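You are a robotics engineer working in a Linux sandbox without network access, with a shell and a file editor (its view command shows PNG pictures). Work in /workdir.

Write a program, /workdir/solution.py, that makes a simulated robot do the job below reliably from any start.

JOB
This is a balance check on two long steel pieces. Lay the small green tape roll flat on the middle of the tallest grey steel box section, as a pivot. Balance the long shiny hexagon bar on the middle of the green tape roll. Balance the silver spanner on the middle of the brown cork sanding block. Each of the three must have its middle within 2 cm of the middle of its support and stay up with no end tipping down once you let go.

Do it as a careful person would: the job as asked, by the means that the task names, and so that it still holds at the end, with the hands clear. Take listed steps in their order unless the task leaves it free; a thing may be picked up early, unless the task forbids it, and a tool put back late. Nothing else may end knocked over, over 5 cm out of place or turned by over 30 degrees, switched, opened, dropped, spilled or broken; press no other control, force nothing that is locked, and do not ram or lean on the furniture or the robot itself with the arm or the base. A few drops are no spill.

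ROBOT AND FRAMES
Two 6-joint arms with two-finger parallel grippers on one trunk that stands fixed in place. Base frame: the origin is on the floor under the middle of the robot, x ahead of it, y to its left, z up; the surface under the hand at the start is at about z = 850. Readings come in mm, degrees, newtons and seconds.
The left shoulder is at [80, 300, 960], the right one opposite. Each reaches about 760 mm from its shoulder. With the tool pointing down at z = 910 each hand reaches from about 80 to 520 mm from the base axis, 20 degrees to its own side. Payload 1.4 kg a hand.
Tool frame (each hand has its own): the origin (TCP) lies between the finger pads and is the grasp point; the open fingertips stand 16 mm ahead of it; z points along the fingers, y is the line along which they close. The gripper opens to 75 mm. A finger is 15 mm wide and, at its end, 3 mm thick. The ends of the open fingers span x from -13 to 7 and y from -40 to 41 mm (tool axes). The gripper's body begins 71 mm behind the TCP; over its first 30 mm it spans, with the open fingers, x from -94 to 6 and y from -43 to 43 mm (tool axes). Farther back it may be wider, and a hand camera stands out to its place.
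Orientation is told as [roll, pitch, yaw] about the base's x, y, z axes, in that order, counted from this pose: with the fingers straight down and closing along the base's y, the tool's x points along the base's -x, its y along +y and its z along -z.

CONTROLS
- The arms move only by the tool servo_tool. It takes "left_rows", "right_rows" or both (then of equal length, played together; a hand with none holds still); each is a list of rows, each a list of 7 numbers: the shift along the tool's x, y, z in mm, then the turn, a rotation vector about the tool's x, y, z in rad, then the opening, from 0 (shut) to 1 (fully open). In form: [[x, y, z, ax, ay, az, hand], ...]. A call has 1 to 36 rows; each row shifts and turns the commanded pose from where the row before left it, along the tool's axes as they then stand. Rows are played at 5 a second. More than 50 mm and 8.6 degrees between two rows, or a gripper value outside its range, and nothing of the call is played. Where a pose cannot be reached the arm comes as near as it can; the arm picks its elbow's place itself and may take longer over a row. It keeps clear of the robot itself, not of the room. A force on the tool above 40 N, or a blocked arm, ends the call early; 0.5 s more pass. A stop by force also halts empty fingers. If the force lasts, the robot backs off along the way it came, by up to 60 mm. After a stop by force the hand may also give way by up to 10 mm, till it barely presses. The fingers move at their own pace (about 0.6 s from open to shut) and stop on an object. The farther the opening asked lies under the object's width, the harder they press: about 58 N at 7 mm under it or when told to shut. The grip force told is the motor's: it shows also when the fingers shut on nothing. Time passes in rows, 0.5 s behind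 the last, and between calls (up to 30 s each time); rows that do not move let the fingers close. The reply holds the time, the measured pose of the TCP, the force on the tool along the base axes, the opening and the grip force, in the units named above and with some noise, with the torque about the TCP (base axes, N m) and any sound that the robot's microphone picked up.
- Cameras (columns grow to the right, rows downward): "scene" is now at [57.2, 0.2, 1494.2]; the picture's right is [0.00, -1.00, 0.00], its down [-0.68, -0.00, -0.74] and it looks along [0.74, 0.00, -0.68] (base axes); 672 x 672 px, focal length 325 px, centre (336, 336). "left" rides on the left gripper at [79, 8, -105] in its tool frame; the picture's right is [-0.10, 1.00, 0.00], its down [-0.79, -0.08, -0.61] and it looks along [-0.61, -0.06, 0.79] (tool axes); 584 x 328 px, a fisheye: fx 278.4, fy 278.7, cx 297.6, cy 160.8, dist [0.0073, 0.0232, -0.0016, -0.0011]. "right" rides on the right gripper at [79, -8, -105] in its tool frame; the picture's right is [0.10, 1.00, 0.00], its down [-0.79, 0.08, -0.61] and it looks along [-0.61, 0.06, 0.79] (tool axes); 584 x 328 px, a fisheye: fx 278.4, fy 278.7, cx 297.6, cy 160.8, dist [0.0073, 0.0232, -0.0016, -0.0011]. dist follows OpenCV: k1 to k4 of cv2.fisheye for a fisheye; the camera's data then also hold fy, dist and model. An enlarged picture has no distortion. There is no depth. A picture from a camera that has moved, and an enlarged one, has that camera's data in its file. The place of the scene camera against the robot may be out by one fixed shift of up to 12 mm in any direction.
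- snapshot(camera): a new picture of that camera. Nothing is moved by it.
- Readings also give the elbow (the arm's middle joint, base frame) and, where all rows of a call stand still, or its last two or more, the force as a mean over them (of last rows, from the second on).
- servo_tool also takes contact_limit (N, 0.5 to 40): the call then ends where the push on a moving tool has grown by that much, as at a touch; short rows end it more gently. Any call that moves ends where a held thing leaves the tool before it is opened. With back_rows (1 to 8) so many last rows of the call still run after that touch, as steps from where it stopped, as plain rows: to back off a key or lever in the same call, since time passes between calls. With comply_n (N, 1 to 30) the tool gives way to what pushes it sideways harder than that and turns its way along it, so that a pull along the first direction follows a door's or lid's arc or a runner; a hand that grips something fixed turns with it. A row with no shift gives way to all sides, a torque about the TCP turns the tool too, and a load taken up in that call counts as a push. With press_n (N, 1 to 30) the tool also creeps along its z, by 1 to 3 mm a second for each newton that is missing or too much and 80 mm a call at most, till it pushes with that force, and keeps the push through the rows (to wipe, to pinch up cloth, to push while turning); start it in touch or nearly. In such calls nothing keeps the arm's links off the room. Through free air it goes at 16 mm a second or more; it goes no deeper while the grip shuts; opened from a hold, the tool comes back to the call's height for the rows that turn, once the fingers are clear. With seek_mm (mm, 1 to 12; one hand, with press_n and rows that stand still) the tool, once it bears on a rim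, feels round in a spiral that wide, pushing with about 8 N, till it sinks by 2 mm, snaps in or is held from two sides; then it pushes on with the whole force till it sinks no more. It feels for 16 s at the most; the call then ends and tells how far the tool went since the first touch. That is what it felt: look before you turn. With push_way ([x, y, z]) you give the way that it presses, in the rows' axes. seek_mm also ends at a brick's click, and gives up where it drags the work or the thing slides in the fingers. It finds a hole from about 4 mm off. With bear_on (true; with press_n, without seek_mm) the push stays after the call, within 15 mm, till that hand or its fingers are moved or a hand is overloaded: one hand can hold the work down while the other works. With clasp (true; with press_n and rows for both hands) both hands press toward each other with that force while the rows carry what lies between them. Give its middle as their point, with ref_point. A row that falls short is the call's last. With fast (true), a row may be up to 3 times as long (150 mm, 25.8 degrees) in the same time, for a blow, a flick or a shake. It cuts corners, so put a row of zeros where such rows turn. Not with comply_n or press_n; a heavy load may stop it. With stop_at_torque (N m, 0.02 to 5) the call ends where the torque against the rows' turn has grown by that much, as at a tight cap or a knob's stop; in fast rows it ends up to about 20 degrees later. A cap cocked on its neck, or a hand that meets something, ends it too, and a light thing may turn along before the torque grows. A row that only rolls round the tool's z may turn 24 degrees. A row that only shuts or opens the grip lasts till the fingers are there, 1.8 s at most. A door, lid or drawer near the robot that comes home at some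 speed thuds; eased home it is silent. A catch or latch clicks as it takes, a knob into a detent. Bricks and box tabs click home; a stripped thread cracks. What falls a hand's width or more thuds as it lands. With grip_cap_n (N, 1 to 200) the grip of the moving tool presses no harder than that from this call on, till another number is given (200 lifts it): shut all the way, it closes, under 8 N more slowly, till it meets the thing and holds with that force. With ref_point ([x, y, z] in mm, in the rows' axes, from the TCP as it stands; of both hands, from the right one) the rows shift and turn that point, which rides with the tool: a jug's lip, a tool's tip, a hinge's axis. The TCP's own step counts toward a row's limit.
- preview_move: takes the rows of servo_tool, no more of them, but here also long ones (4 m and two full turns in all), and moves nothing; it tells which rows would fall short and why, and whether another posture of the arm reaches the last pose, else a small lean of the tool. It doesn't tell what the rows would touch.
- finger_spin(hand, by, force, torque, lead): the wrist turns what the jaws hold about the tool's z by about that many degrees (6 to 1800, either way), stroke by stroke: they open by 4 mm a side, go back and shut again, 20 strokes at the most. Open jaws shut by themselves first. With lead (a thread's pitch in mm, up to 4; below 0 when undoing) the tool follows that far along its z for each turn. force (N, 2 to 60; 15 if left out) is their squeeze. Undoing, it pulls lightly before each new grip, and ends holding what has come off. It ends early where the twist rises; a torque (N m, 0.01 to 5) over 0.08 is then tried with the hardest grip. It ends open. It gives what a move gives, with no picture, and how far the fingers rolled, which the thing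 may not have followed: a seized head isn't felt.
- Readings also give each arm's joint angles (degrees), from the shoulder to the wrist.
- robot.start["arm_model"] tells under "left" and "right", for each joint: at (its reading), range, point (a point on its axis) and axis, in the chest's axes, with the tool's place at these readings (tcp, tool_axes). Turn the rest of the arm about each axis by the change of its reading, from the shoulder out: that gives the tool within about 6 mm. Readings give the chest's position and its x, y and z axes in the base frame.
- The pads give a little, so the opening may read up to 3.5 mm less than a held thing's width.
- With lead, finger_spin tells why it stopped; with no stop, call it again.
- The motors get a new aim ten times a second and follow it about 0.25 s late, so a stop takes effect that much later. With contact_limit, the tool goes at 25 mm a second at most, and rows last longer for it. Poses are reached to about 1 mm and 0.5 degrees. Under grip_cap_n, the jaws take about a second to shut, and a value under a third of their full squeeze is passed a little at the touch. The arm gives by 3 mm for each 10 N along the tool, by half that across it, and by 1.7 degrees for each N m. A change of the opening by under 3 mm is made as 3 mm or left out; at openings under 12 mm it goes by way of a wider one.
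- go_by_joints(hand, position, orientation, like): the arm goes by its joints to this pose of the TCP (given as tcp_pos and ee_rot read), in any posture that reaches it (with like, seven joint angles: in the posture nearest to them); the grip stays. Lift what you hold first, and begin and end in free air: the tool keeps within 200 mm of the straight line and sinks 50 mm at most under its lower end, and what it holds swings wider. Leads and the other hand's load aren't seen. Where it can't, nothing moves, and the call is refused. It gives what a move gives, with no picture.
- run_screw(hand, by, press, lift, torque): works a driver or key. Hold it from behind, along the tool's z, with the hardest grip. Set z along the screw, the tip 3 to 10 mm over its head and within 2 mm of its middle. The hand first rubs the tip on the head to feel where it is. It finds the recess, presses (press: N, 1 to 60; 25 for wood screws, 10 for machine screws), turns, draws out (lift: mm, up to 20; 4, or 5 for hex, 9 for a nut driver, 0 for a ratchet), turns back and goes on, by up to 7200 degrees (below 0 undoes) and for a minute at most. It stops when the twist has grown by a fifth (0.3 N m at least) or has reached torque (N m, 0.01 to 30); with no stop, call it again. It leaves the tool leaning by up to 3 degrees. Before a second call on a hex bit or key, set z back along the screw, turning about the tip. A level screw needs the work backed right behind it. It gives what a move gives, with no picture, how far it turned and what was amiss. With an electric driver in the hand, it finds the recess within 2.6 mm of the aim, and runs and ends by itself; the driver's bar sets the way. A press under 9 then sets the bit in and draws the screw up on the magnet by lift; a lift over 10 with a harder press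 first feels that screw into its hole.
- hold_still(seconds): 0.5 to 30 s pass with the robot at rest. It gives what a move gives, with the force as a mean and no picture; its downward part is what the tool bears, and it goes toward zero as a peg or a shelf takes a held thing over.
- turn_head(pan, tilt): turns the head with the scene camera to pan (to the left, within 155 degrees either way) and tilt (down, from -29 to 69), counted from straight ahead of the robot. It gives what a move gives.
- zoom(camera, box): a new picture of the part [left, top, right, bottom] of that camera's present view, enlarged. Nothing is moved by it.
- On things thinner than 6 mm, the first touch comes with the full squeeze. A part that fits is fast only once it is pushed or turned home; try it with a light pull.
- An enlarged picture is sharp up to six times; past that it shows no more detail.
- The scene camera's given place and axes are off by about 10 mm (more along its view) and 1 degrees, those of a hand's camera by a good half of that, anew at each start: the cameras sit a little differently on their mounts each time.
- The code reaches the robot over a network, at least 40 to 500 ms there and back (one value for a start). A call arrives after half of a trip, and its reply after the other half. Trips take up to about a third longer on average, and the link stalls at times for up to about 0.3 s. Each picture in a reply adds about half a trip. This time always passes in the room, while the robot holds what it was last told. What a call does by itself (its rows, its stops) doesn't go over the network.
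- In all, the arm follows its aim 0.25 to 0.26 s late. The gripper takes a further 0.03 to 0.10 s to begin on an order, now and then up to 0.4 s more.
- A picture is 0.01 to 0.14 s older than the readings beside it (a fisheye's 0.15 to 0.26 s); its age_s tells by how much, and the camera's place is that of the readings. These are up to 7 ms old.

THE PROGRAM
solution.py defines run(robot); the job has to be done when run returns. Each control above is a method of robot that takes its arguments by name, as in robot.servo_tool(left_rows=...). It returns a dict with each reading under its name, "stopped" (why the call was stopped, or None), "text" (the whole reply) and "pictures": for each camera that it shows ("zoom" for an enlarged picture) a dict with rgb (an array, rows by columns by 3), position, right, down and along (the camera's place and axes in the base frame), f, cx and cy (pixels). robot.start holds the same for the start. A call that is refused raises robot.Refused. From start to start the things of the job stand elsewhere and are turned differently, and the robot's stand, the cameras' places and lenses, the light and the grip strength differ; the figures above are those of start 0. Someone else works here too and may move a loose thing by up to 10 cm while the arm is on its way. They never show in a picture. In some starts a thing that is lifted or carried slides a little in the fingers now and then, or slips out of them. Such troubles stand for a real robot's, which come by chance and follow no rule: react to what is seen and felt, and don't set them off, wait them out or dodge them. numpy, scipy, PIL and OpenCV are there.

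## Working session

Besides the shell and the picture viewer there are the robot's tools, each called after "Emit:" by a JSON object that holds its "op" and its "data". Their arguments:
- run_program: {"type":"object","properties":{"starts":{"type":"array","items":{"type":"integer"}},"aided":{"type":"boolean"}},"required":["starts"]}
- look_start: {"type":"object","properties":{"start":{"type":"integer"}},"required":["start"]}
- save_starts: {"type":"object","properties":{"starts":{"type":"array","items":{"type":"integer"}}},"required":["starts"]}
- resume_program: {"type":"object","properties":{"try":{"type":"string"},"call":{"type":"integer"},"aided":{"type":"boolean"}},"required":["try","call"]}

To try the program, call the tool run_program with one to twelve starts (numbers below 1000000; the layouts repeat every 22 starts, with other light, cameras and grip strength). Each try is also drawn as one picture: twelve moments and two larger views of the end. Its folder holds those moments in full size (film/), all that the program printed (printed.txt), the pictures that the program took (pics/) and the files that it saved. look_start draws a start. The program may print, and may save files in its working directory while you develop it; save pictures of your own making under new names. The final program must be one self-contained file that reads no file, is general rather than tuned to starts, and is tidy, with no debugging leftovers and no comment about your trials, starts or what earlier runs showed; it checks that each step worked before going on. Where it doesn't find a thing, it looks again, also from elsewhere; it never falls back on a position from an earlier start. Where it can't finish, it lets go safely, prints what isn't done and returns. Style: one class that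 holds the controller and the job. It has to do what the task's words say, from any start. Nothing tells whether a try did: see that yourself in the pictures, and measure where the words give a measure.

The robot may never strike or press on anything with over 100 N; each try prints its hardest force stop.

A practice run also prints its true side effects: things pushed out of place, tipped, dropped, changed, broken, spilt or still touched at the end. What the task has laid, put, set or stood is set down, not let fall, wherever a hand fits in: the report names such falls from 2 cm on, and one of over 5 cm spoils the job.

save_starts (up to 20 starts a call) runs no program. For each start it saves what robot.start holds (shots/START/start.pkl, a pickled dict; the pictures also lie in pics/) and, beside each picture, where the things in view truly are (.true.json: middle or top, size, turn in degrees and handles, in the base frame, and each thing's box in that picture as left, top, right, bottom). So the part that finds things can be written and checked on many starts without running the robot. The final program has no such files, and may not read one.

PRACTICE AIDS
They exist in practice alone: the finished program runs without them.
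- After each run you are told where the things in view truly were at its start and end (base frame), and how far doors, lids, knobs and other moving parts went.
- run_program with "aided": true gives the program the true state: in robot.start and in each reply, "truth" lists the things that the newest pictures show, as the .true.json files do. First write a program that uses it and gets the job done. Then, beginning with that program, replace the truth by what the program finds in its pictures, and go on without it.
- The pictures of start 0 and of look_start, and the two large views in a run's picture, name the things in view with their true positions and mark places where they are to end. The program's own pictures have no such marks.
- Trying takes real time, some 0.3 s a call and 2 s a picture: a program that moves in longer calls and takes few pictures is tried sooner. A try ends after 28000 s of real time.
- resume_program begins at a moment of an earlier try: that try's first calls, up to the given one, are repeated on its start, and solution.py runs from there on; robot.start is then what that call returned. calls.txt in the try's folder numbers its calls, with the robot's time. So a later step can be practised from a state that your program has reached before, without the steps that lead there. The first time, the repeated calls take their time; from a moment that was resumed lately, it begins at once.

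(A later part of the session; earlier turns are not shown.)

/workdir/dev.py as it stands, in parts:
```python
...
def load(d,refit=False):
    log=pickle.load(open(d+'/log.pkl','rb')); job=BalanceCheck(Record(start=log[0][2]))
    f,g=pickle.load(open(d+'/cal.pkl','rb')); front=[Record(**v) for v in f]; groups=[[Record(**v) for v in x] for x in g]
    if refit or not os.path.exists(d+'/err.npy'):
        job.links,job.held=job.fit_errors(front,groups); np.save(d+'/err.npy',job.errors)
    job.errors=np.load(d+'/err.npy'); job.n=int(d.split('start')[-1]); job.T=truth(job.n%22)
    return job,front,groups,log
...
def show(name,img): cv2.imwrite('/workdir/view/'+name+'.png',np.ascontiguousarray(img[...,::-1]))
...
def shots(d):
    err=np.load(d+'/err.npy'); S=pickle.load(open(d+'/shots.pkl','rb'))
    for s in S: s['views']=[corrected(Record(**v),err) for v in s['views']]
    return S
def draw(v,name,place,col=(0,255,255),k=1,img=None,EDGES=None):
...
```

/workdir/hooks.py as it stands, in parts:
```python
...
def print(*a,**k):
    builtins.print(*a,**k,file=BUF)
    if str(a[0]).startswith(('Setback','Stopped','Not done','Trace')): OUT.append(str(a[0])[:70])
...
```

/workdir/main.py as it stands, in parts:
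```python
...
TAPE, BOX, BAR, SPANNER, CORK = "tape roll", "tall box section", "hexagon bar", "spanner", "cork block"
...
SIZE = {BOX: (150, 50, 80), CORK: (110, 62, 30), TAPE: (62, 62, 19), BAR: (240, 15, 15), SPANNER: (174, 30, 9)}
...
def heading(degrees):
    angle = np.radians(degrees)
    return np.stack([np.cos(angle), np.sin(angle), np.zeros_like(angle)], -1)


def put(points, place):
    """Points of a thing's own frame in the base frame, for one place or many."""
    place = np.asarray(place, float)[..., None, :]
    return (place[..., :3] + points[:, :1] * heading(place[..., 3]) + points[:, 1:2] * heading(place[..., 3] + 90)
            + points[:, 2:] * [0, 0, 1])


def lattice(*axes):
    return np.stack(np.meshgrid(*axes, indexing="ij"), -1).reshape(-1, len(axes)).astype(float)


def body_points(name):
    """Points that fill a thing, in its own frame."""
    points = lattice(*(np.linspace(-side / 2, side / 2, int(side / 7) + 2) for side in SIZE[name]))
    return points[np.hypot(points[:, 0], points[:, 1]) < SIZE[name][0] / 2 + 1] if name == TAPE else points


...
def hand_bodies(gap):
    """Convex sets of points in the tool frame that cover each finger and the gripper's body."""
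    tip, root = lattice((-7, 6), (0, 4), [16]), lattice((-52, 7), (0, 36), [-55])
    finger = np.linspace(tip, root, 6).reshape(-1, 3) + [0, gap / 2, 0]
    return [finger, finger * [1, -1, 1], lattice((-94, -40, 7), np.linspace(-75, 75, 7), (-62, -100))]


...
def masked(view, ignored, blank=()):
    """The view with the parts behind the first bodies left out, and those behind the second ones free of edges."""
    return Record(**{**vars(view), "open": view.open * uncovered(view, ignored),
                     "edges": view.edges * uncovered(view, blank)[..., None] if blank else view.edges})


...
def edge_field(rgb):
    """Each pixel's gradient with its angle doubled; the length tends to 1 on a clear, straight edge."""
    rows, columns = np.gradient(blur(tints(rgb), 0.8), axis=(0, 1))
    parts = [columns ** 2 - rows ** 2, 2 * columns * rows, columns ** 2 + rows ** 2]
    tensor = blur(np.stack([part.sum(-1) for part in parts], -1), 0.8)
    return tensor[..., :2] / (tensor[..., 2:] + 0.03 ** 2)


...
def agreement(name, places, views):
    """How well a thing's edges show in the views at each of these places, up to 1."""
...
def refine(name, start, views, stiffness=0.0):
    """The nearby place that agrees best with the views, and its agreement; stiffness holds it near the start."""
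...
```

Emit:
{"op": "run_program", "data": {"starts": [220,221,223,224,226,227,229,230,232,236], "aided": true}}

```text
start 220: the program ran to its end; ended at 308 s after 242 calls; force stops 0; side effects: none; picture: runs/016_start220/film.png
truly, at the start (base frame, mm): insulating tape middle [452.0, -259.0, 859.0], turned 129.0 degrees; tall box section middle [599.0, -287.0, 890.0], turned -47.0 degrees; spanner middle [609.0, 107.0, 854.0], turned 4.0 degrees; sanding block middle [559.0, 407.0, 865.0], turned -115.0 degrees; hexagon bar middle [572.0, 36.0, 858.0], turned 0.0 degrees; square tube middle [700.0, -460.0, 870.0], turned -90.0 degrees; yellow arm clamp pad middle [749.0, -300.0, 912.0], slid to 0.0 (shut -20.0, open 48.0); yellow arm clamp screw middle [743.0, -300.0, 1097.0], turned to 0.0 degrees (shut -1800.0, open 4320.0); black tube clamp pad middle [746.0, 100.0, 951.0], slid to 0.0 (shut -10.0, open 48.0); scale stop middle [800.0, 400.0, 862.0], turned -90.0 degrees; black tube clamp head middle [744.0, 100.0, 995.0], turned to 0.0 degrees (shut -170.0, open 170.0); marker pen middle [740.0, 560.0, 859.0], turned -20.0 degrees; yellow arm clamp arm middle [824.0, -300.0, 969.0], slid to -0.0 (shut -88.0, open 64.0)
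truly, at the end (base frame, mm): insulating tape middle [599.0, -288.0, 939.0], turned 125.0 degrees; tall box section middle [599.0, -287.0, 890.0], turned -47.0 degrees; spanner middle [563.0, 412.0, 882.0], turned 11.0 degrees; sanding block middle [558.0, 410.0, 865.0], turned -115.0 degrees; hexagon bar middle [604.0, -282.0, 956.0], turned 16.0 degrees
truly, parts that move: yellow arm clamp pad slides from -20 (shut) to 48 (open) mm: 0 at the start, 0 to 0 on the way, 0 at the end; yellow arm clamp screw turns from -1800 (shut) to 4320 (open) degrees: 0 at the start, 0 to 0 on the way, 0 at the end; black tube clamp pad slides from -10 (shut) to 48 (open) mm: 0 at the start, 0 to 0 on the way, 0 at the end; black tube clamp head turns from -170 (shut) to 170 (open) degrees: 0 at the start, 0 to 0 on the way, 0 at the end; yellow arm clamp arm slides from -88 (shut) to 64 (open) mm: -0 at the start, -0 to -0 on the way, -0 at the end; black tube clamp screw turns from -900 (shut) to 4320 (open) degrees: 0 at the start, 0 to 0 on the way, 0 at the end; black tube clamp arm slides from -106 (shut) to 64 (open) mm: 0 at the start, 0 to 0 on the way, 0 at the end; locking bolt head turns from 0 (shut) to 360 (open) degrees: 0 at the start, 0 to 0 on the way, 0 at the end
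[] 0 [2.1, 8.5, 3.5]

start 221: the program ran to its end; ended at 378 s after 276 calls; force stops 0; side effects: none; picture: runs/016_start221/film.png
truly, at the start (base frame, mm): insulating tape middle [395.0, -173.0, 859.0], turned -174.0 degrees; tall box section middle [521.0, -269.0, 890.0], turned -11.0 degrees; spanner middle [542.0, 83.0, 854.0], turned 0.0 degrees; sanding block middle [510.0, 207.0, 865.0], turned 63.0 degrees; hexagon bar middle [587.0, -89.0, 858.0], turned 0.0 degrees; black tube clamp pad middle [746.0, 250.0, 951.0], slid to 0.0 (shut -10.0, open 48.0); black tube clamp head middle [744.0, 250.0, 995.0], turned to 0.0 degrees (shut -170.0, open 170.0); square tube middle [700.0, -310.0, 870.0], turned -90.0 degrees; black tube clamp screw middle [739.0, 250.0, 1127.0], turned to 0.0 degrees (shut -900.0, open 4320.0)
truly, at the end (base frame, mm): insulating tape middle [523.0, -270.0, 939.0], turned -129.0 degrees; tall box section middle [521.0, -269.0, 890.0], turned -11.0 degrees; spanner middle [512.0, 206.0, 882.0], turned -13.0 degrees; sanding block middle [510.0, 207.0, 865.0], turned 63.0 degrees; hexagon bar middle [522.0, -267.0, 956.0], turned 5.0 degrees
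truly, parts that move: black tube clamp pad slides from -10 (shut) to 48 (open) mm: 0 at the start, 0 to 0 on the way, 0 at the end; black tube clamp head turns from -170 (shut) to 170 (open) degrees: 0 at the start, 0 to 0 on the way, 0 at the end; black tube clamp screw turns from -900 (shut) to 4320 (open) degrees: 0 at the start, 0 to 0 on the way, 0 at the end; black tube clamp arm slides from -106 (shut) to 64 (open) mm: 0 at the start, 0 to 0 on the way, 0 at the end; yellow arm clamp pad slides from -20 (shut) to 48 (open) mm: 0 at the start, 0 to 0 on the way, 0 at the end; yellow arm clamp screw turns from -1800 (shut) to 4320 (open) degrees: 0 at the start, 0 to 0 on the way, 0 at the end; yellow arm clamp arm slides from -88 (shut) to 64 (open) mm: -0 at the start, -0 to -0 on the way, -0 at the end; locking bolt head turns from 0 (shut) to 360 (open) degrees: 0 at the start, 0 to 0 on the way, 0 at the end
['Setback: the tape roll is no longer where it was.', 'Setback: the spanner left the fingers.'] 2 [1.0, 3.2, 0.7]

start 223: the program ran to its end; ended at 401 s after 311 calls; force stops 0; side effects: none; picture: runs/016_start223/film.png
truly, at the start (base frame, mm): insulating tape middle [447.0, -294.0, 859.0], turned 134.0 degrees; tall box section middle [598.0, -425.0, 890.0], turned 132.0 degrees; spanner middle [469.0, -71.0, 854.0], turned 0.0 degrees; sanding block middle [426.0, 137.0, 865.0], turned 10.0 degrees; hexagon bar middle [676.0, -156.0, 858.0], turned 0.0 degrees; square tube middle [700.0, -310.0, 870.0], turned -90.0 degrees; black tube clamp pad middle [746.0, 250.0, 951.0], slid to 0.0 (shut -10.0, open 48.0); black tube clamp head middle [744.0, 250.0, 995.0], turned to 0.0 degrees (shut -170.0, open 170.0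); yellow arm clamp pad middle [749.0, -150.0, 912.0], slid to 0.0 (shut -20.0, open 48.0); black tube clamp screw middle [739.0, 250.0, 1127.0], turned to 0.0 degrees (shut -900.0, open 4320.0); locking bolt head middle [800.0, -450.0, 882.0], turned to 0.0 degrees (shut 0.0, open 360.0); yellow arm clamp screw middle [743.0, -150.0, 1097.0], turned to 0.0 degrees (shut -1800.0, open 4320.0)
truly, at the end (base frame, mm): insulating tape middle [597.0, -422.0, 939.0], turned 129.0 degrees; tall box section middle [598.0, -425.0, 890.0], turned 132.0 degrees; spanner middle [426.0, 141.0, 882.0], turned 50.0 degrees; sanding block middle [426.0, 137.0, 865.0], turned 10.0 degrees; hexagon bar middle [599.0, -422.0, 956.0], turned -16.0 degrees
truly, parts that move: black tube clamp pad slides from -10 (shut) to 48 (open) mm: 0 at the start, 0 to 0 on the way, 0 at the end; black tube clamp head turns from -170 (shut) to 170 (open) degrees: 0 at the start, 0 to 0 on the way, 0 at the end; yellow arm clamp pad slides from -20 (shut) to 48 (open) mm: 0 at the start, 0 to 0 on the way, 0 at the end; black tube clamp screw turns from -900 (shut) to 4320 (open) degrees: 0 at the start, 0 to 0 on the way, 0 at the end; locking bolt head turns from 0 (shut) to 360 (open) degrees: 0 at the start, 0 to 0 on the way, 0 at the end; yellow arm clamp screw turns from -1800 (shut) to 4320 (open) degrees: 0 at the start, 0 to 0 on the way, 0 at the end; black tube clamp arm slides from -106 (shut) to 64 (open) mm: 0 at the start, 0 to 0 on the way, 0 at the end; yellow arm clamp arm slides from -88 (shut) to 64 (open) mm: -0 at the start, -0 to -0 on the way, -0 at the end
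['Setback: the tape roll is no longer where it was.', 'Setback: the hexagon bar is no longer where it was.'] 2 [2.0, 1.2, 3.0]

start 224: the program ran to its end; ended at 321 s after 236 calls; force stops 0; side effects: none; picture: runs/016_start224/film.png
truly, at the start (base frame, mm): insulating tape middle [489.0, -185.0, 859.0], turned -24.0 degrees; tall box section middle [535.0, -395.0, 890.0], turned -94.0 degrees; spanner middle [567.0, 77.0, 854.0], turned 0.0 degrees; sanding block middle [551.0, 318.0, 865.0], turned 5.0 degrees; hexagon bar middle [518.0, -98.0, 858.0], turned 0.0 degrees; square tube middle [650.0, -360.0, 870.0], turned -90.0 degrees; yellow arm clamp pad middle [699.0, -200.0, 912.0], slid to 0.0 (shut -20.0, open 48.0); black tube clamp pad middle [696.0, 200.0, 951.0], slid to 0.0 (shut -10.0, open 48.0); black tube clamp head middle [694.0, 200.0, 995.0], turned to 0.0 degrees (shut -170.0, open 170.0); yellow arm clamp screw middle [693.0, -200.0, 1097.0], turned to 0.0 degrees (shut -1800.0, open 4320.0); black tube clamp screw middle [689.0, 200.0, 1127.0], turned to 0.0 degrees (shut -900.0, open 4320.0); yellow arm clamp arm middle [774.0, -200.0, 969.0], slid to -0.0 (shut -88.0, open 64.0); scale stop middle [750.0, 500.0, 862.0], turned -90.0 degrees; locking bolt head middle [750.0, -500.0, 882.0], turned to 0.0 degrees (shut 0.0, open 360.0); angle stop middle [763.0, -500.0, 937.0], turned 0.0 degrees
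truly, at the end (base frame, mm): insulating tape middle [532.0, -397.0, 939.0], turned -50.0 degrees; tall box section middle [535.0, -395.0, 890.0], turned -94.0 degrees; spanner middle [556.0, 318.0, 882.0], turned 1.0 degrees; sanding block middle [550.0, 318.0, 865.0], turned 5.0 degrees; hexagon bar middle [535.0, -393.0, 956.0], turned -10.0 degrees
truly, parts that move: yellow arm clamp pad slides from -20 (shut) to 48 (open) mm: 0 at the start, 0 to 0 on the way, 0 at the end; black tube clamp pad slides from -10 (shut) to 48 (open) mm: 0 at the start, 0 to 0 on the way, 0 at the end; black tube clamp head turns from -170 (shut) to 170 (open) degrees: 0 at the start, 0 to 0 on the way, 0 at the end; yellow arm clamp screw turns from -1800 (shut) to 4320 (open) degrees: 0 at the start, 0 to 0 on the way, 0 at the end; black tube clamp screw turns from -900 (shut) to 4320 (open) degrees: 0 at the start, 0 to 0 on the way, 0 at the end; yellow arm clamp arm slides from -88 (shut) to 64 (open) mm: -0 at the start, -0 to -0 on the way, -0 at the end; locking bolt head turns from 0 (shut) to 360 (open) degrees: 0 at the start, 0 to 0 on the way, 0 at the end; black tube clamp arm slides from -106 (shut) to 64 (open) mm: 0 at the start, 0 to 0 on the way, 0 at the end
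[] 0 [2.9, 5.5, 6.1]

start 226: the program ran to its end; ended at 324 s after 242 calls; force stops 0; side effects: none; picture: runs/016_start226/film.png
truly, at the start (base frame, mm): insulating tape middle [456.0, -254.0, 859.0], turned 175.0 degrees; tall box section middle [564.0, -136.0, 890.0], turned 161.0 degrees; spanner middle [495.0, 23.0, 854.0], turned 0.0 degrees; sanding block middle [419.0, 166.0, 865.0], turned 17.0 degrees; hexagon bar middle [469.0, 73.0, 858.0], turned 0.0 degrees; square tube middle [650.0, -310.0, 870.0], turned -90.0 degrees; black tube clamp pad middle [696.0, 250.0, 951.0], slid to 0.0 (shut -10.0, open 48.0); black tube clamp head middle [694.0, 250.0, 995.0], turned to 0.0 degrees (shut -170.0, open 170.0); yellow arm clamp pad middle [699.0, -150.0, 912.0], slid to 0.0 (shut -20.0, open 48.0); black tube clamp screw middle [689.0, 250.0, 1127.0], turned to 0.0 degrees (shut -900.0, open 4320.0); locking bolt head middle [750.0, -450.0, 882.0], turned to 0.0 degrees (shut 0.0, open 360.0); yellow arm clamp screw middle [693.0, -150.0, 1097.0], turned to 0.0 degrees (shut -1800.0, open 4320.0); yellow arm clamp arm middle [774.0, -150.0, 969.0], slid to -0.0 (shut -88.0, open 64.0); angle stop middle [763.0, -450.0, 937.0], turned 0.0 degrees; wide box section middle [750.0, 50.0, 870.0], turned -90.0 degrees; scale stop middle [750.0, 550.0, 862.0], turned -90.0 degrees
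truly, at the end (base frame, mm): insulating tape middle [566.0, -136.0, 939.0], turned -170.0 degrees; tall box section middle [564.0, -136.0, 890.0], turned 161.0 degrees; spanner middle [418.0, 165.0, 882.0], turned -20.0 degrees; sanding block middle [419.0, 165.0, 865.0], turned 18.0 degrees; hexagon bar middle [568.0, -132.0, 956.0], turned 19.0 degrees
truly, parts that move: black tube clamp pad slides from -10 (shut) to 48 (open) mm: 0 at the start, 0 to 0 on the way, 0 at the end; black tube clamp head turns from -170 (shut) to 170 (open) degrees: 0 at the start, 0 to 0 on the way, 0 at the end; yellow arm clamp pad slides from -20 (shut) to 48 (open) mm: 0 at the start, 0 to 0 on the way, 0 at the end; black tube clamp screw turns from -900 (shut) to 4320 (open) degrees: 0 at the start, 0 to 0 on the way, 0 at the end; locking bolt head turns from 0 (shut) to 360 (open) degrees: 0 at the start, 0 to 0 on the way, 0 at the end; yellow arm clamp screw turns from -1800 (shut) to 4320 (open) degrees: 0 at the start, 0 to 0 on the way, 0 at the end; yellow arm clamp arm slides from -88 (shut) to 64 (open) mm: -0 at the start, -0 to -0 on the way, -0 at the end; black tube clamp arm slides from -106 (shut) to 64 (open) mm: 0 at the start, 0 to 0 on the way, 0 at the end
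[] 0 [2.8, 4.7, 2.4]

start 227: the program ran to its end; ended at 320 s after 257 calls; force stops 0; side effects: none; picture: runs/016_start227/film.png
truly, at the start (base frame, mm): insulating tape middle [536.0, -192.0, 859.0], turned -156.0 degrees; tall box section middle [569.0, -340.0, 890.0], turned 162.0 degrees; spanner middle [515.0, 126.0, 854.0], turned 0.0 degrees; sanding block middle [604.0, 303.0, 865.0], turned -159.0 degrees; hexagon bar middle [556.0, -80.0, 858.0], turned 0.0 degrees; yellow arm clamp pad middle [799.0, -350.0, 912.0], slid to 0.0 (shut -20.0, open 48.0); square tube middle [750.0, -510.0, 870.0], turned -90.0 degrees; marker pen middle [790.0, 510.0, 859.0], turned -20.0 degrees
truly, at the end (base frame, mm): insulating tape middle [569.0, -341.0, 939.0], turned -169.0 degrees; tall box section middle [569.0, -340.0, 890.0], turned 162.0 degrees; spanner middle [606.0, 303.0, 882.0], turned 1.0 degrees; sanding block middle [604.0, 303.0, 865.0], turned -159.0 degrees; hexagon bar middle [569.0, -341.0, 956.0], turned -5.0 degrees
truly, parts that move: yellow arm clamp pad slides from -20 (shut) to 48 (open) mm: 0 at the start, 0 to 0 on the way, 0 at the end; yellow arm clamp screw turns from -1800 (shut) to 4320 (open) degrees: 0 at the start, 0 to 0 on the way, 0 at the end; black tube clamp head turns from -170 (shut) to 170 (open) degrees: 0 at the start, 0 to 0 on the way, 0 at the end; black tube clamp pad slides from -10 (shut) to 48 (open) mm: 0 at the start, 0 to 0 on the way, 0 at the end; black tube clamp screw turns from -900 (shut) to 4320 (open) degrees: 0 at the start, 0 to 0 on the way, 0 at the end; yellow arm clamp arm slides from -88 (shut) to 64 (open) mm: -0 at the start, -0 to -0 on the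 way, -0 at the end; locking bolt head turns from 0 (shut) to 360 (open) degrees: 0 at the start, 0 to 0 on the way, 0 at the end; black tube clamp arm slides from -106 (shut) to 64 (open) mm: 0 at the start, 0 to 0 on the way, 0 at the end
['Setback: the hexagon bar left the fingers.'] 1 [0.4, 0.4, 1.4]

start 229: the program ran to its end; ended at 354 s after 249 calls; force stops 0; side effects: none; picture: runs/016_start229/film.png
truly, at the start (base frame, mm): insulating tape middle [385.0, -217.0, 859.0], turned -172.0 degrees; tall box section middle [490.0, -141.0, 890.0], turned -116.0 degrees; spanner middle [505.0, 186.0, 854.0], turned 0.0 degrees; sanding block middle [551.0, 271.0, 865.0], turned -148.0 degrees; hexagon bar middle [511.0, 27.0, 858.0], turned 0.0 degrees; square tube middle [650.0, -310.0, 870.0], turned -90.0 degrees; black tube clamp pad middle [696.0, 250.0, 951.0], slid to 0.0 (shut -10.0, open 48.0); black tube clamp head middle [694.0, 250.0, 995.0], turned to 0.0 degrees (shut -170.0, open 170.0); yellow arm clamp pad middle [699.0, -150.0, 912.0], slid to 0.0 (shut -20.0, open 48.0); black tube clamp screw middle [689.0, 250.0, 1127.0], turned to 0.0 degrees (shut -900.0, open 4320.0); locking bolt head middle [750.0, -450.0, 882.0], turned to 0.0 degrees (shut 0.0, open 360.0); yellow arm clamp screw middle [693.0, -150.0, 1097.0], turned to 0.0 degrees (shut -1800.0, open 4320.0); yellow arm clamp arm middle [774.0, -150.0, 969.0], slid to -0.0 (shut -88.0, open 64.0); angle stop middle [763.0, -450.0, 937.0], turned 0.0 degrees; scale stop middle [750.0, 550.0, 862.0], turned -90.0 degrees; wide box section middle [750.0, 50.0, 870.0], turned -90.0 degrees
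truly, at the end (base frame, mm): insulating tape middle [557.0, -110.0, 939.0], turned -169.0 degrees; tall box section middle [560.0, -113.0, 890.0], turned -117.0 degrees; spanner middle [557.0, 270.0, 882.0], turned -4.0 degrees; sanding block middle [553.0, 270.0, 865.0], turned -147.0 degrees; hexagon bar middle [556.0, -107.0, 956.0], turned 20.0 degrees
truly, parts that move: black tube clamp pad slides from -10 (shut) to 48 (open) mm: 0 at the start, 0 to 0 on the way, 0 at the end; black tube clamp head turns from -170 (shut) to 170 (open) degrees: 0 at the start, 0 to 0 on the way, 0 at the end; yellow arm clamp pad slides from -20 (shut) to 48 (open) mm: 0 at the start, 0 to 0 on the way, 0 at the end; black tube clamp screw turns from -900 (shut) to 4320 (open) degrees: 0 at the start, 0 to 0 on the way, 0 at the end; locking bolt head turns from 0 (shut) to 360 (open) degrees: 0 at the start, 0 to 0 on the way, 0 at the end; yellow arm clamp screw turns from -1800 (shut) to 4320 (open) degrees: 0 at the start, 0 to 0 on the way, 0 at the end; yellow arm clamp arm slides from -88 (shut) to 64 (open) mm: -0 at the start, -0 to -0 on the way, -0 at the end; black tube clamp arm slides from -106 (shut) to 64 (open) mm: 0 at the start, 0 to 0 on the way, 0 at the end
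[] 0 [3.4, 2.6, 2.6]

start 230: the program ran to its end; ended at 294 s after 235 calls; force stops 0; side effects: none; picture: runs/016_start230/film.png
truly, at the start (base frame, mm): insulating tape middle [583.0, -153.0, 859.0], turned -8.0 degrees; tall box section middle [624.0, -345.0, 890.0], turned -83.0 degrees; spanner middle [631.0, 136.0, 854.0], turned 0.0 degrees; sanding block middle [469.0, 308.0, 865.0], turned 87.0 degrees; hexagon bar middle [532.0, -84.0, 858.0], turned 0.0 degrees; square tube middle [750.0, -410.0, 870.0], turned -90.0 degrees; yellow arm clamp pad middle [799.0, -250.0, 912.0], slid to 0.0 (shut -20.0, open 48.0); black tube clamp pad middle [796.0, 150.0, 951.0], slid to 0.0 (shut -10.0, open 48.0); black tube clamp head middle [794.0, 150.0, 995.0], turned to 0.0 degrees (shut -170.0, open 170.0)
truly, at the end (base frame, mm): insulating tape middle [622.0, -346.0, 939.0], turned 0.0 degrees; tall box section middle [624.0, -345.0, 890.0], turned -83.0 degrees; spanner middle [474.0, 312.0, 882.0], turned 1.0 degrees; sanding block middle [468.0, 312.0, 865.0], turned 88.0 degrees; hexagon bar middle [627.0, -348.0, 956.0], turned 23.0 degrees
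truly, parts that move: yellow arm clamp pad slides from -20 (shut) to 48 (open) mm: 0 at the start, 0 to 0 on the way, 0 at the end; black tube clamp pad slides from -10 (shut) to 48 (open) mm: 0 at the start, 0 to 0 on the way, 0 at the end; black tube clamp head turns from -170 (shut) to 170 (open) degrees: 0 at the start, 0 to 0 on the way, 0 at the end; black tube clamp screw turns from -900 (shut) to 4320 (open) degrees: 0 at the start, 0 to 0 on the way, 0 at the end; yellow arm clamp screw turns from -1800 (shut) to 4320 (open) degrees: 0 at the start, 0 to 0 on the way, 0 at the end; yellow arm clamp arm slides from -88 (shut) to 64 (open) mm: -0 at the start, -0 to -0 on the way, -0 at the end; locking bolt head turns from 0 (shut) to 360 (open) degrees: 0 at the start, 0 to 0 on the way, 0 at the end; black tube clamp arm slides from -106 (shut) to 64 (open) mm: 0 at the start, 0 to 0 on the way, 0 at the end
[] 0 [2.5, 6.3, 4.0]

start 232: the program ran to its end; ended at 351 s after 288 calls; force stops 0; side effects: none; picture: runs/016_start232/film.png
truly, at the start (base frame, mm): insulating tape middle [436.0, -91.0, 859.0], turned -113.0 degrees; tall box section middle [590.0, -56.0, 890.0], turned 101.0 degrees; spanner middle [394.0, 210.0, 854.0], turned 0.0 degrees; sanding block middle [536.0, 384.0, 865.0], turned 83.0 degrees; hexagon bar middle [525.0, 64.0, 858.0], turned 0.0 degrees; square tube middle [650.0, -310.0, 870.0], turned -90.0 degrees; black tube clamp pad middle [696.0, 250.0, 951.0], slid to 0.0 (shut -10.0, open 48.0); black tube clamp head middle [694.0, 250.0, 995.0], turned to 0.0 degrees (shut -170.0, open 170.0); yellow arm clamp pad middle [699.0, -150.0, 912.0], slid to 0.0 (shut -20.0, open 48.0);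 locking bolt head middle [750.0, -450.0, 882.0], turned to 0.0 degrees (shut 0.0, open 360.0); black tube clamp screw middle [689.0, 250.0, 1127.0], turned to 0.0 degrees (shut -900.0, open 4320.0); yellow arm clamp screw middle [693.0, -150.0, 1097.0], turned to 0.0 degrees (shut -1800.0, open 4320.0); yellow arm clamp arm middle [774.0, -150.0, 969.0], slid to -0.0 (shut -88.0, open 64.0); angle stop middle [763.0, -450.0, 937.0], turned 0.0 degrees; wide box section middle [750.0, 50.0, 870.0], turned -90.0 degrees; scale stop middle [750.0, 550.0, 862.0], turned -90.0 degrees
truly, at the end (base frame, mm): insulating tape middle [587.0, -52.0, 939.0], turned -109.0 degrees; tall box section middle [590.0, -56.0, 890.0], turned 101.0 degrees; spanner middle [538.0, 381.0, 882.0], turned 11.0 degrees; sanding block middle [534.0, 380.0, 865.0], turned 82.0 degrees; hexagon bar middle [591.0, -47.0, 956.0], turned 26.0 degrees
truly, parts that move: black tube clamp pad slides from -10 (shut) to 48 (open) mm: 0 at the start, 0 to 0 on the way, 0 at the end; black tube clamp head turns from -170 (shut) to 170 (open) degrees: 0 at the start, 0 to 0 on the way, 0 at the end; yellow arm clamp pad slides from -20 (shut) to 48 (open) mm: 0 at the start, 0 to 0 on the way, 0 at the end; locking bolt head turns from 0 (shut) to 360 (open) degrees: 0 at the start, 0 to 0 on the way, 0 at the end; black tube clamp screw turns from -900 (shut) to 4320 (open) degrees: 0 at the start, 0 to 0 on the way, 0 at the end; yellow arm clamp screw turns from -1800 (shut) to 4320 (open) degrees: 0 at the start, 0 to 0 on the way, 0 at the end; yellow arm clamp arm slides from -88 (shut) to 64 (open) mm: -0 at the start, -0 to -0 on the way, -0 at the end; black tube clamp arm slides from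 -106 (shut) to 64 (open) mm: 0 at the start, 0 to 0 on the way, 0 at the end
['Setback: the tape roll is no longer where it was.', 'Setback: the hexagon bar left the fingers.'] 2 [4.2, 6.3, 3.1]

start 236: the program ran to its end; ended at 280 s after 233 calls; force stops 0; side effects: none; picture: runs/016_start236/film.png
truly, at the start (base frame, mm): insulating tape middle [452.0, -154.0, 859.0], turned -8.0 degrees; tall box section middle [668.0, -135.0, 890.0], turned 76.0 degrees; spanner middle [398.0, 219.0, 854.0], turned 0.0 degrees; sanding block middle [480.0, 328.0, 865.0], turned -160.0 degrees; hexagon bar middle [512.0, -17.0, 858.0], turned 0.0 degrees; square tube middle [650.0, -360.0, 870.0], turned -90.0 degrees; yellow arm clamp pad middle [699.0, -200.0, 912.0], slid to 0.0 (shut -20.0, open 48.0); black tube clamp pad middle [696.0, 200.0, 951.0], slid to 0.0 (shut -10.0, open 48.0); black tube clamp head middle [694.0, 200.0, 995.0], turned to 0.0 degrees (shut -170.0, open 170.0); yellow arm clamp screw middle [693.0, -200.0, 1097.0], turned to 0.0 degrees (shut -1800.0, open 4320.0); black tube clamp screw middle [689.0, 200.0, 1127.0], turned to 0.0 degrees (shut -900.0, open 4320.0); yellow arm clamp arm middle [774.0, -200.0, 969.0], slid to -0.0 (shut -88.0, open 64.0); scale stop middle [750.0, 500.0, 862.0], turned -90.0 degrees; locking bolt head middle [750.0, -500.0, 882.0], turned to 0.0 degrees (shut 0.0, open 360.0); angle stop middle [763.0, -500.0, 937.0], turned 0.0 degrees
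truly, at the end (base frame, mm): insulating tape middle [670.0, -135.0, 939.0], turned -17.0 degrees; tall box section middle [668.0, -135.0, 890.0], turned 76.0 degrees; spanner middle [481.0, 328.0, 882.0], turned 5.0 degrees; sanding block middle [480.0, 328.0, 865.0], turned -160.0 degrees; hexagon bar middle [672.0, -132.0, 956.0], turned 16.0 degrees
truly, parts that move: yellow arm clamp pad slides from -20 (shut) to 48 (open) mm: 0 at the start, 0 to 0 on the way, 0 at the end; black tube clamp pad slides from -10 (shut) to 48 (open) mm: 0 at the start, 0 to 0 on the way, 0 at the end; black tube clamp head turns from -170 (shut) to 170 (open) degrees: 0 at the start, 0 to 0 on the way, 0 at the end; yellow arm clamp screw turns from -1800 (shut) to 4320 (open) degrees: 0 at the start, 0 to 0 on the way, 0 at the end; black tube clamp screw turns from -900 (shut) to 4320 (open) degrees: 0 at the start, 0 to 0 on the way, 0 at the end; yellow arm clamp arm slides from -88 (shut) to 64 (open) mm: -0 at the start, -0 to -0 on the way, -0 at the end; locking bolt head turns from 0 (shut) to 360 (open) degrees: 0 at the start, 0 to 0 on the way, 0 at the end; black tube clamp arm slides from -106 (shut) to 64 (open) mm: 0 at the start, 0 to 0 on the way, 0 at the end
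[] 0 [1.1, 5.0, 3.2]
```

```bash
cd /workdir && grep -h -B1 -A0 "no longer" runs/016_start22[13]/out.txt runs/016_start232/out.txt; grep -h cpu runs/016*/out.txt | tr '\n' ' '; python - <<'EOF'
from dev import *
rows=[]
for d in ('016_start220','016_start224','016_start226','016_start236'):
    S=[s for s in pickle.load(open('runs/'+d+'/shots.pkl','rb')) if s['kind'] in('shut','rest')]
    pick=[[s for s in S if s['kind']==k and s['name']==n][-1] for k,n in (('shut',BAR),('shut',SPANNER),('rest',BOX),('rest',TAPE),('rest',CORK))]
    rows.append(np.hstack([cv2.resize(s['views'][1]['rgb'],(320,320),interpolation=cv2.INTER_AREA) for s in pick]))
show('a',np.vstack(rows))
EOF
```

```text
   confirm tape False 0.14 shift [0. 0.] err [-49.5   8.1] call 82
Setback: the tape roll is no longer where it was.
--
   confirm tape False 0.04 shift [0. 0.] err [-42.2  60.4] call 84
Setback: the tape roll is no longer where it was.
--
   confirm hexa False 0.72 shift [0. 0.] err [ 0.1 -0.2] call 146
Setback: the hexagon bar is no longer where it was.
--
   confirm tape False 0.07 shift [0. 0.] err [-47.6  30.4] call 83
Setback: the tape roll is no longer where it was.
cpu 42.690211803 cpu 56.222547631000005 cpu 62.522832300999994 cpu 43.222906359999996 cpu 44.170140958 cpu 49.422169237999995 cpu 44.140128922 cpu 42.938739221999995 cpu 56.540990871 cpu 43.693681987000005 
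```

View /workdir/view/a.png

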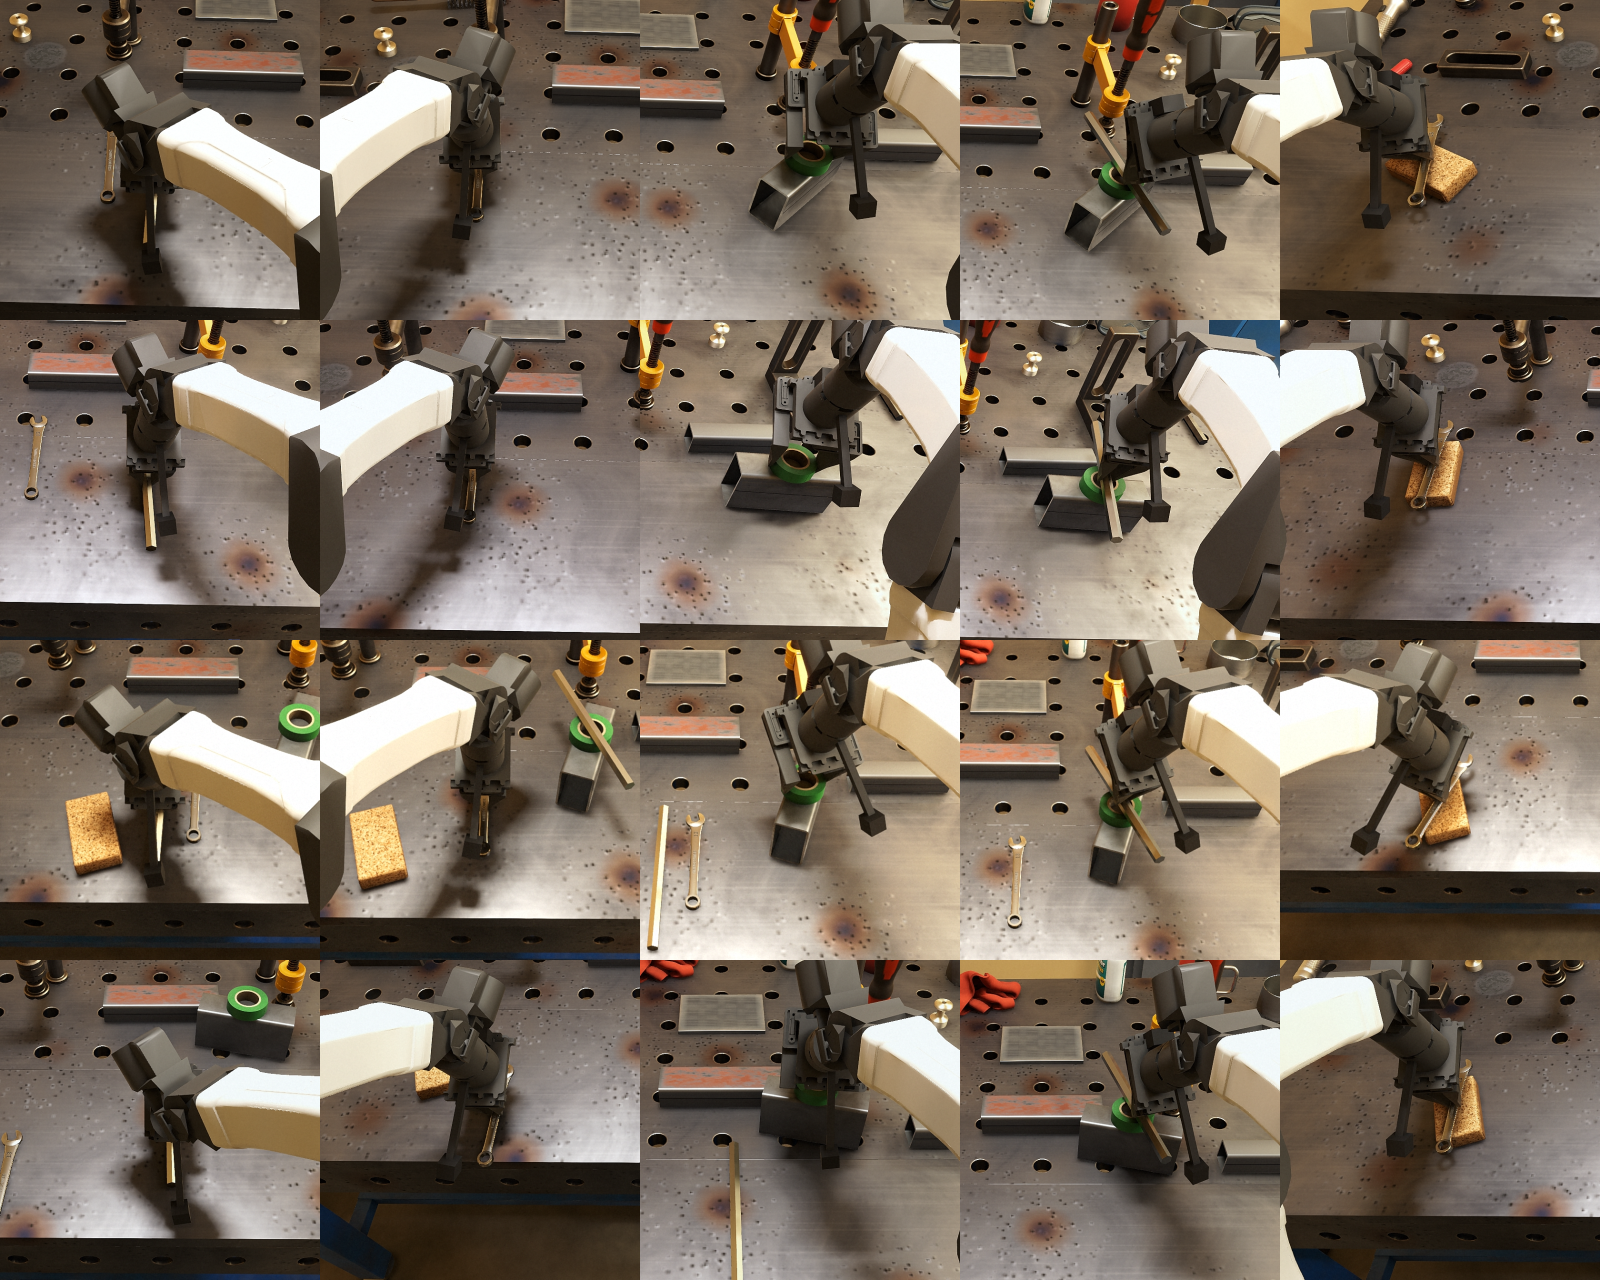

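```bash
cd /workdir && python - <<'EOF'
from dev import *
rows=[]
for d in ('016_start220','016_start224','016_start226','016_start223'):
    S=[s for s in pickle.load(open('runs/'+d+'/shots.pkl','rb')) if s['kind'] in('open','shut','rest')]
    pick=[[s for s in S if s['kind']==k and s['name']==n][-1] for k,n in (('open',BAR),('shut',BAR),('open',SPANNER),('shut',SPANNER))]
    rows.append(np.hstack([s['views'][0]['rgb'][:260,130:460] for s in pick]))
show('a',np.vstack(rows))
EOF
cat > dev_last.py <<'EOF'
from dev import *
for kind in ('open','shut'):
  for name in (BAR,SPANNER):
    out=[]
    for d in sorted(glob.glob('runs/016*')):
        for s in pickle.load(open(d+'/shots.pkl','rb')):
            if s['kind']!=kind or s['name']!=name: continue
            views=[Record(**dict(v,open=v['open'].astype(np.float32),edges=edge_field(v['rgb']))) for v in s['views'][:1]]
            place,score=refine(name,s['places'][name],views,0.002)
            k=np.r_[-110:111:2]; sc=agreement(name,place+np.outer(k,np.r_[heading(place[3]),0]),views)
            out.append(f"{score:.2f}/{sc[k<-28].max():.2f}/{sc[k>28].max():.2f}")
    print(kind,name,' '.join(out))
EOF
OMP_NUM_THREADS=1 python dev_last.py
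```

```text
open hexagon bar 0.50/0.45/0.43 0.70/0.58/0.64 0.37/0.33/0.47 0.56/0.47/0.52 0.71/0.61/0.65 0.64/0.50/0.69 0.75/0.55/0.66 0.62/0.39/0.49 0.64/0.47/0.59 0.58/0.49/0.54 0.60/0.50/0.57 0.68/0.54/0.65 0.32/0.26/0.35
open spanner 0.72/0.28/0.27 0.69/0.39/0.25 0.73/0.42/0.25 0.61/0.33/0.23 0.69/0.44/0.27 0.68/0.44/0.26 0.67/0.29/0.29 0.66/0.29/0.21 0.61/0.38/0.20 0.76/0.39/0.24 0.75/0.36/0.27
shut hexagon bar 0.49/0.33/0.32 0.62/0.56/0.65 0.38/0.36/0.38 0.50/0.35/0.45 0.63/0.46/0.64 0.55/0.52/0.61 0.74/0.51/0.57 0.66/0.43/0.49 0.69/0.43/0.67 0.50/0.40/0.41 0.57/0.49/0.39 0.63/0.52/0.63 0.39/0.20/0.39
shut spanner 0.61/0.27/0.12 0.60/0.35/0.10 0.61/0.36/0.13 0.59/0.38/0.07 0.59/0.41/0.15 0.68/0.41/0.15 0.59/0.32/0.05 0.67/0.32/0.05 0.60/0.33/0.06 0.47/0.40/0.06 0.68/0.38/0.08
```

View /workdir/view/a.png

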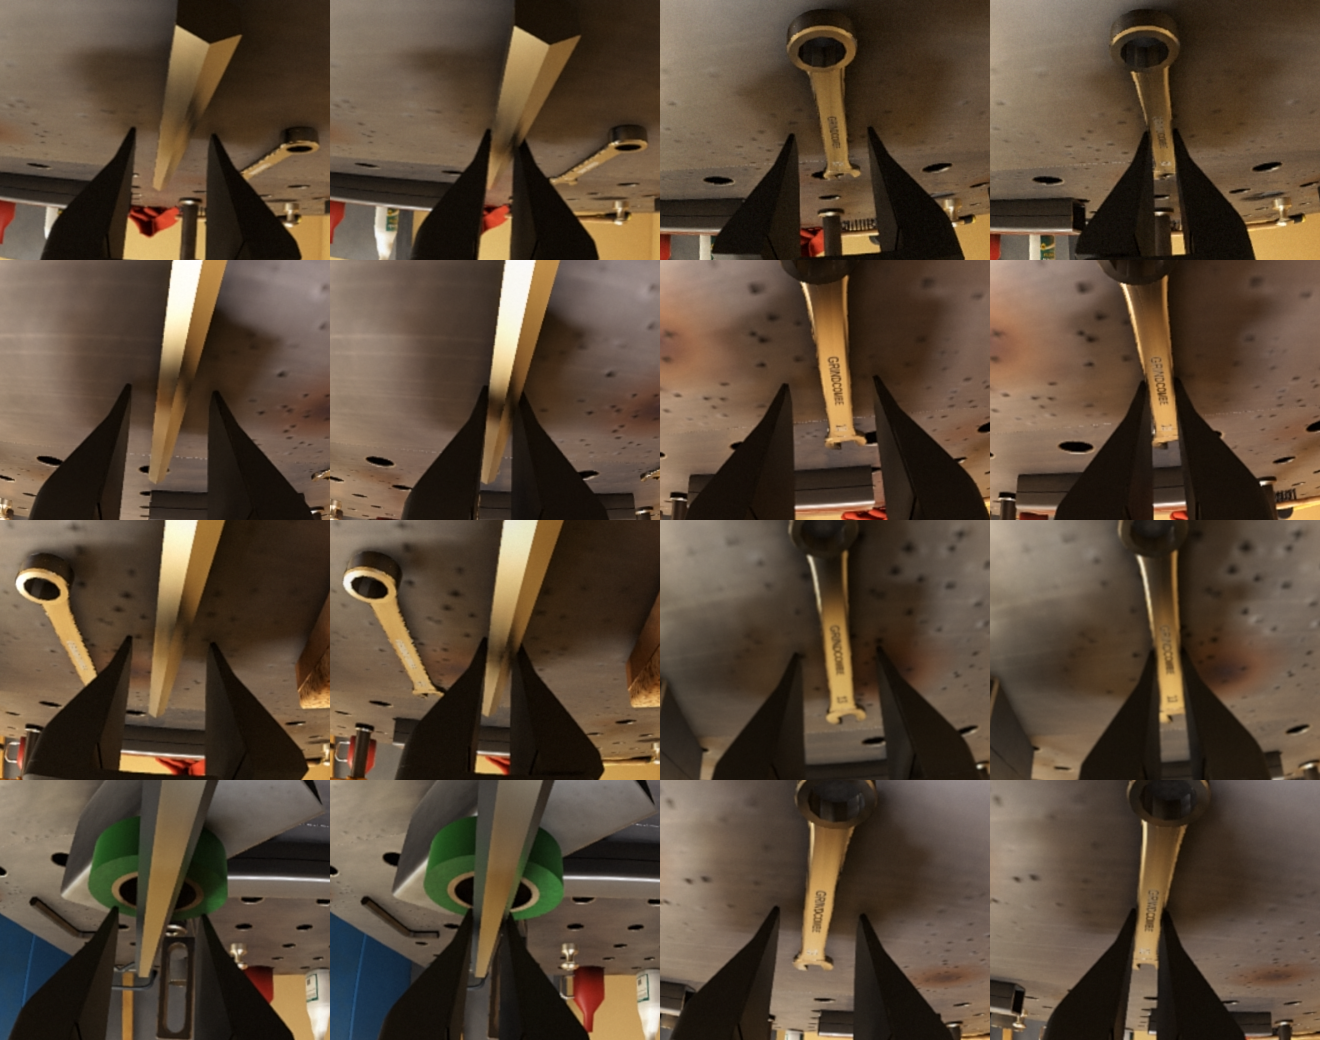

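```bash
cd /workdir && cat > dev_rest.py <<'EOF'
from dev import *
ims=[]
for d in sorted(glob.glob('runs/016*')):
    for s in pickle.load(open(d+'/shots.pkl','rb')):
        if s['kind']!='rest': continue
        v=s['views'][1]; v=Record(**dict(v,open=v['open'].astype(np.float32),edges=edge_field(v['rgb'])))
        hv=s['views'][0]; hv=Record(**dict(hv,open=hv['open'].astype(np.float32),edges=edge_field(hv['rgb'])))
        p,a,_=s['tool']; L=Record(**s['load']); sup=s['name']; az=np.degrees(np.arctan2(-a[0,1],a[1,1]))
        bodies=hand_bodies(s['opening'])+[lattice((0,70),(-9,9),(-104,-120)),lattice((66,98),(-16,16),(-94,-124)),lattice((-88,0),(-42,42),(-100,-240))]
        arm=[p+b@a.T for b in bodies]
        mid=p+a@L.hold; at=np.r_[mid[:2],s['places'][sup][2]+(SIZE[sup][2]+SIZE[L.name][2])/2,az-L.offset]
        if np.linalg.norm((at-s['places'][sup])[:2])>40: continue
        w=masked(v,arm); w2=masked(w,[put(body_points(L.name),at)])
        e=s['places'][sup]; sc=refine(sup,e,[w2],0.002)[1]; sh=refine(sup,e,[hv],0.002)[1]; sb=refine(sup,e,[w2,hv],0.002)[1]
        rng=np.random.default_rng(0); wrong=[e+np.r_[rng.uniform(45,100)*heading(np.float64(rng.uniform(0,360))),0] for _ in range(12)]
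        bad=np.array([[refine(sup,x,vs,0.002)[1] for vs in ([w2],[hv],[w2,hv])] for x in wrong]).max(0)
        line=f"{d[-3:]} {sup[:4]} head {sc:.2f}/{bad[0]:.2f} hand {sh:.2f}/{bad[1]:.2f} both {sb:.2f}/{bad[2]:.2f}"
        if L.name!=TAPE:
            q,score=refine(L.name,at,[w],0.002); k=np.r_[-110:111:2]; pr=agreement(L.name,q+np.outer(k,np.r_[heading(np.float64(az)),0]),[w])
            t=(s['true'][L.name]-q)[:3]@heading(np.float64(az))
            line+=f" | {L.name[:4]} {score:.2f} back {pr[k<-22].max():.2f} fwd {pr[k>22].max():.2f} peak at {k[pr.argmax()]} true {t:.0f}"
            if L.name==BAR:
                img=draw(w,BAR,q); img[w.open==0]//=2; ims.append(cv2.resize(img[140:532,140:532],(330,330)))
        print(line)
show('a',np.vstack([np.hstack(ims[:4]),np.hstack(ims[4:8])]))
EOF
OMP_NUM_THREADS=1 python dev_rest.py | sort -k2,2 -s
```

```text
220 cork head 0.64/0.13 hand 0.56/0.18 both 0.58/0.17 | span 0.76 back 0.35 fwd 0.07 peak at 0 true -1
221 cork head 0.71/0.15 hand 0.67/0.19 both 0.60/0.13 | span 0.76 back 0.25 fwd 0.07 peak at 0 true -1
223 cork head 0.45/0.20 hand 0.72/0.31 both 0.64/0.22 | span 0.70 back 0.49 fwd 0.13 peak at 0 true 1
224 cork head 0.71/0.32 hand 0.63/0.36 both 0.56/0.36 | span 0.66 back 0.19 fwd 0.04 peak at 0 true -0
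226 cork head 0.75/0.18 hand 0.73/0.23 both 0.65/0.19 | span 0.70 back 0.26 fwd 0.17 peak at 0 true -1
227 cork head 0.81/0.37 hand 0.75/0.37 both 0.57/0.38 | span 0.65 back 0.32 fwd 0.10 peak at 0 true 2
229 cork head 0.70/0.20 hand 0.60/0.18 both 0.62/0.15 | span 0.69 back 0.35 fwd 0.12 peak at 0 true -0
230 cork head 0.63/0.12 hand 0.59/0.16 both 0.55/0.11 | span 0.75 back 0.35 fwd 0.13 peak at 0 true 1
232 cork head 0.68/0.18 hand 0.74/0.19 both 0.67/0.16 | span 0.78 back 0.24 fwd 0.09 peak at 0 true -1
236 cork head 0.69/0.35 hand 0.82/0.40 both 0.65/0.35 | span 0.67 back 0.16 fwd 0.13 peak at 0 true -0
220 tall head 0.64/0.32 hand 0.75/0.41 both 0.68/0.33
221 tall head 0.71/0.19 hand 0.51/0.30 both 0.69/0.21
223 tall head 0.83/0.37 hand 0.75/0.43 both 0.76/0.33
224 tall head 0.81/0.19 hand 0.78/0.39 both 0.76/0.17
226 tall head 0.79/0.36 hand 0.78/0.27 both 0.75/0.28
227 tall head 0.70/0.33 hand 0.59/0.40 both 0.67/0.33
229 tall head 0.85/0.22 hand 0.77/0.52 both 0.75/0.37
230 tall head 0.79/0.41 hand 0.67/0.36 both 0.72/0.25
232 tall head 0.79/0.30 hand 0.65/0.23 both 0.63/0.15
236 tall head 0.74/0.16 hand 0.53/0.46 both 0.60/0.21
220 tape head 0.47/0.21 hand 0.51/0.41 both 0.75/0.21 | hexa 0.61 back 0.24 fwd 0.15 peak at 0 true -2
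221 tape head 0.79/0.14 hand 0.82/0.18 both 0.84/0.18 | hexa 0.65 back 0.36 fwd 0.22 peak at 0 true -4
223 tape head 0.84/0.19 hand 0.71/0.21 both 0.77/0.15 | hexa 0.44 back 0.37 fwd 0.26 peak at 8 true 8
223 tape head 0.76/0.21 hand 0.78/0.22 both 0.81/0.13 | hexa 0.71 back 0.38 fwd 0.29 peak at 0 true 2
224 tape head 0.91/0.17 hand 0.84/0.22 both 0.88/0.13 | hexa 0.78 back 0.45 fwd 0.34 peak at 0 true -2
226 tape head 0.71/0.13 hand 0.83/0.23 both 0.79/0.12 | hexa 0.62 back 0.36 fwd 0.20 peak at 0 true -1
227 tape head 0.87/0.22 hand 0.83/0.16 both 0.84/0.12 | hexa 0.71 back 0.44 fwd 0.28 peak at 0 true -0
229 tape head 0.62/0.12 hand 0.72/0.39 both 0.64/0.18 | hexa 0.63 back 0.43 fwd 0.25 peak at 0 true -2
230 tape head 0.93/0.13 hand 0.45/0.34 both 0.85/0.16 | hexa 0.65 back 0.30 fwd 0.41 peak at 4 true 0
232 tape head 0.57/0.14 hand 0.70/0.29 both 0.67/0.27 | hexa 0.65 back 0.51 fwd 0.39 peak at 0 true -3
236 tape head 0.26/0.16 hand 0.35/0.25 both 0.38/0.16 | hexa 0.57 back 0.46 fwd 0.18 peak at 0 true -1
```

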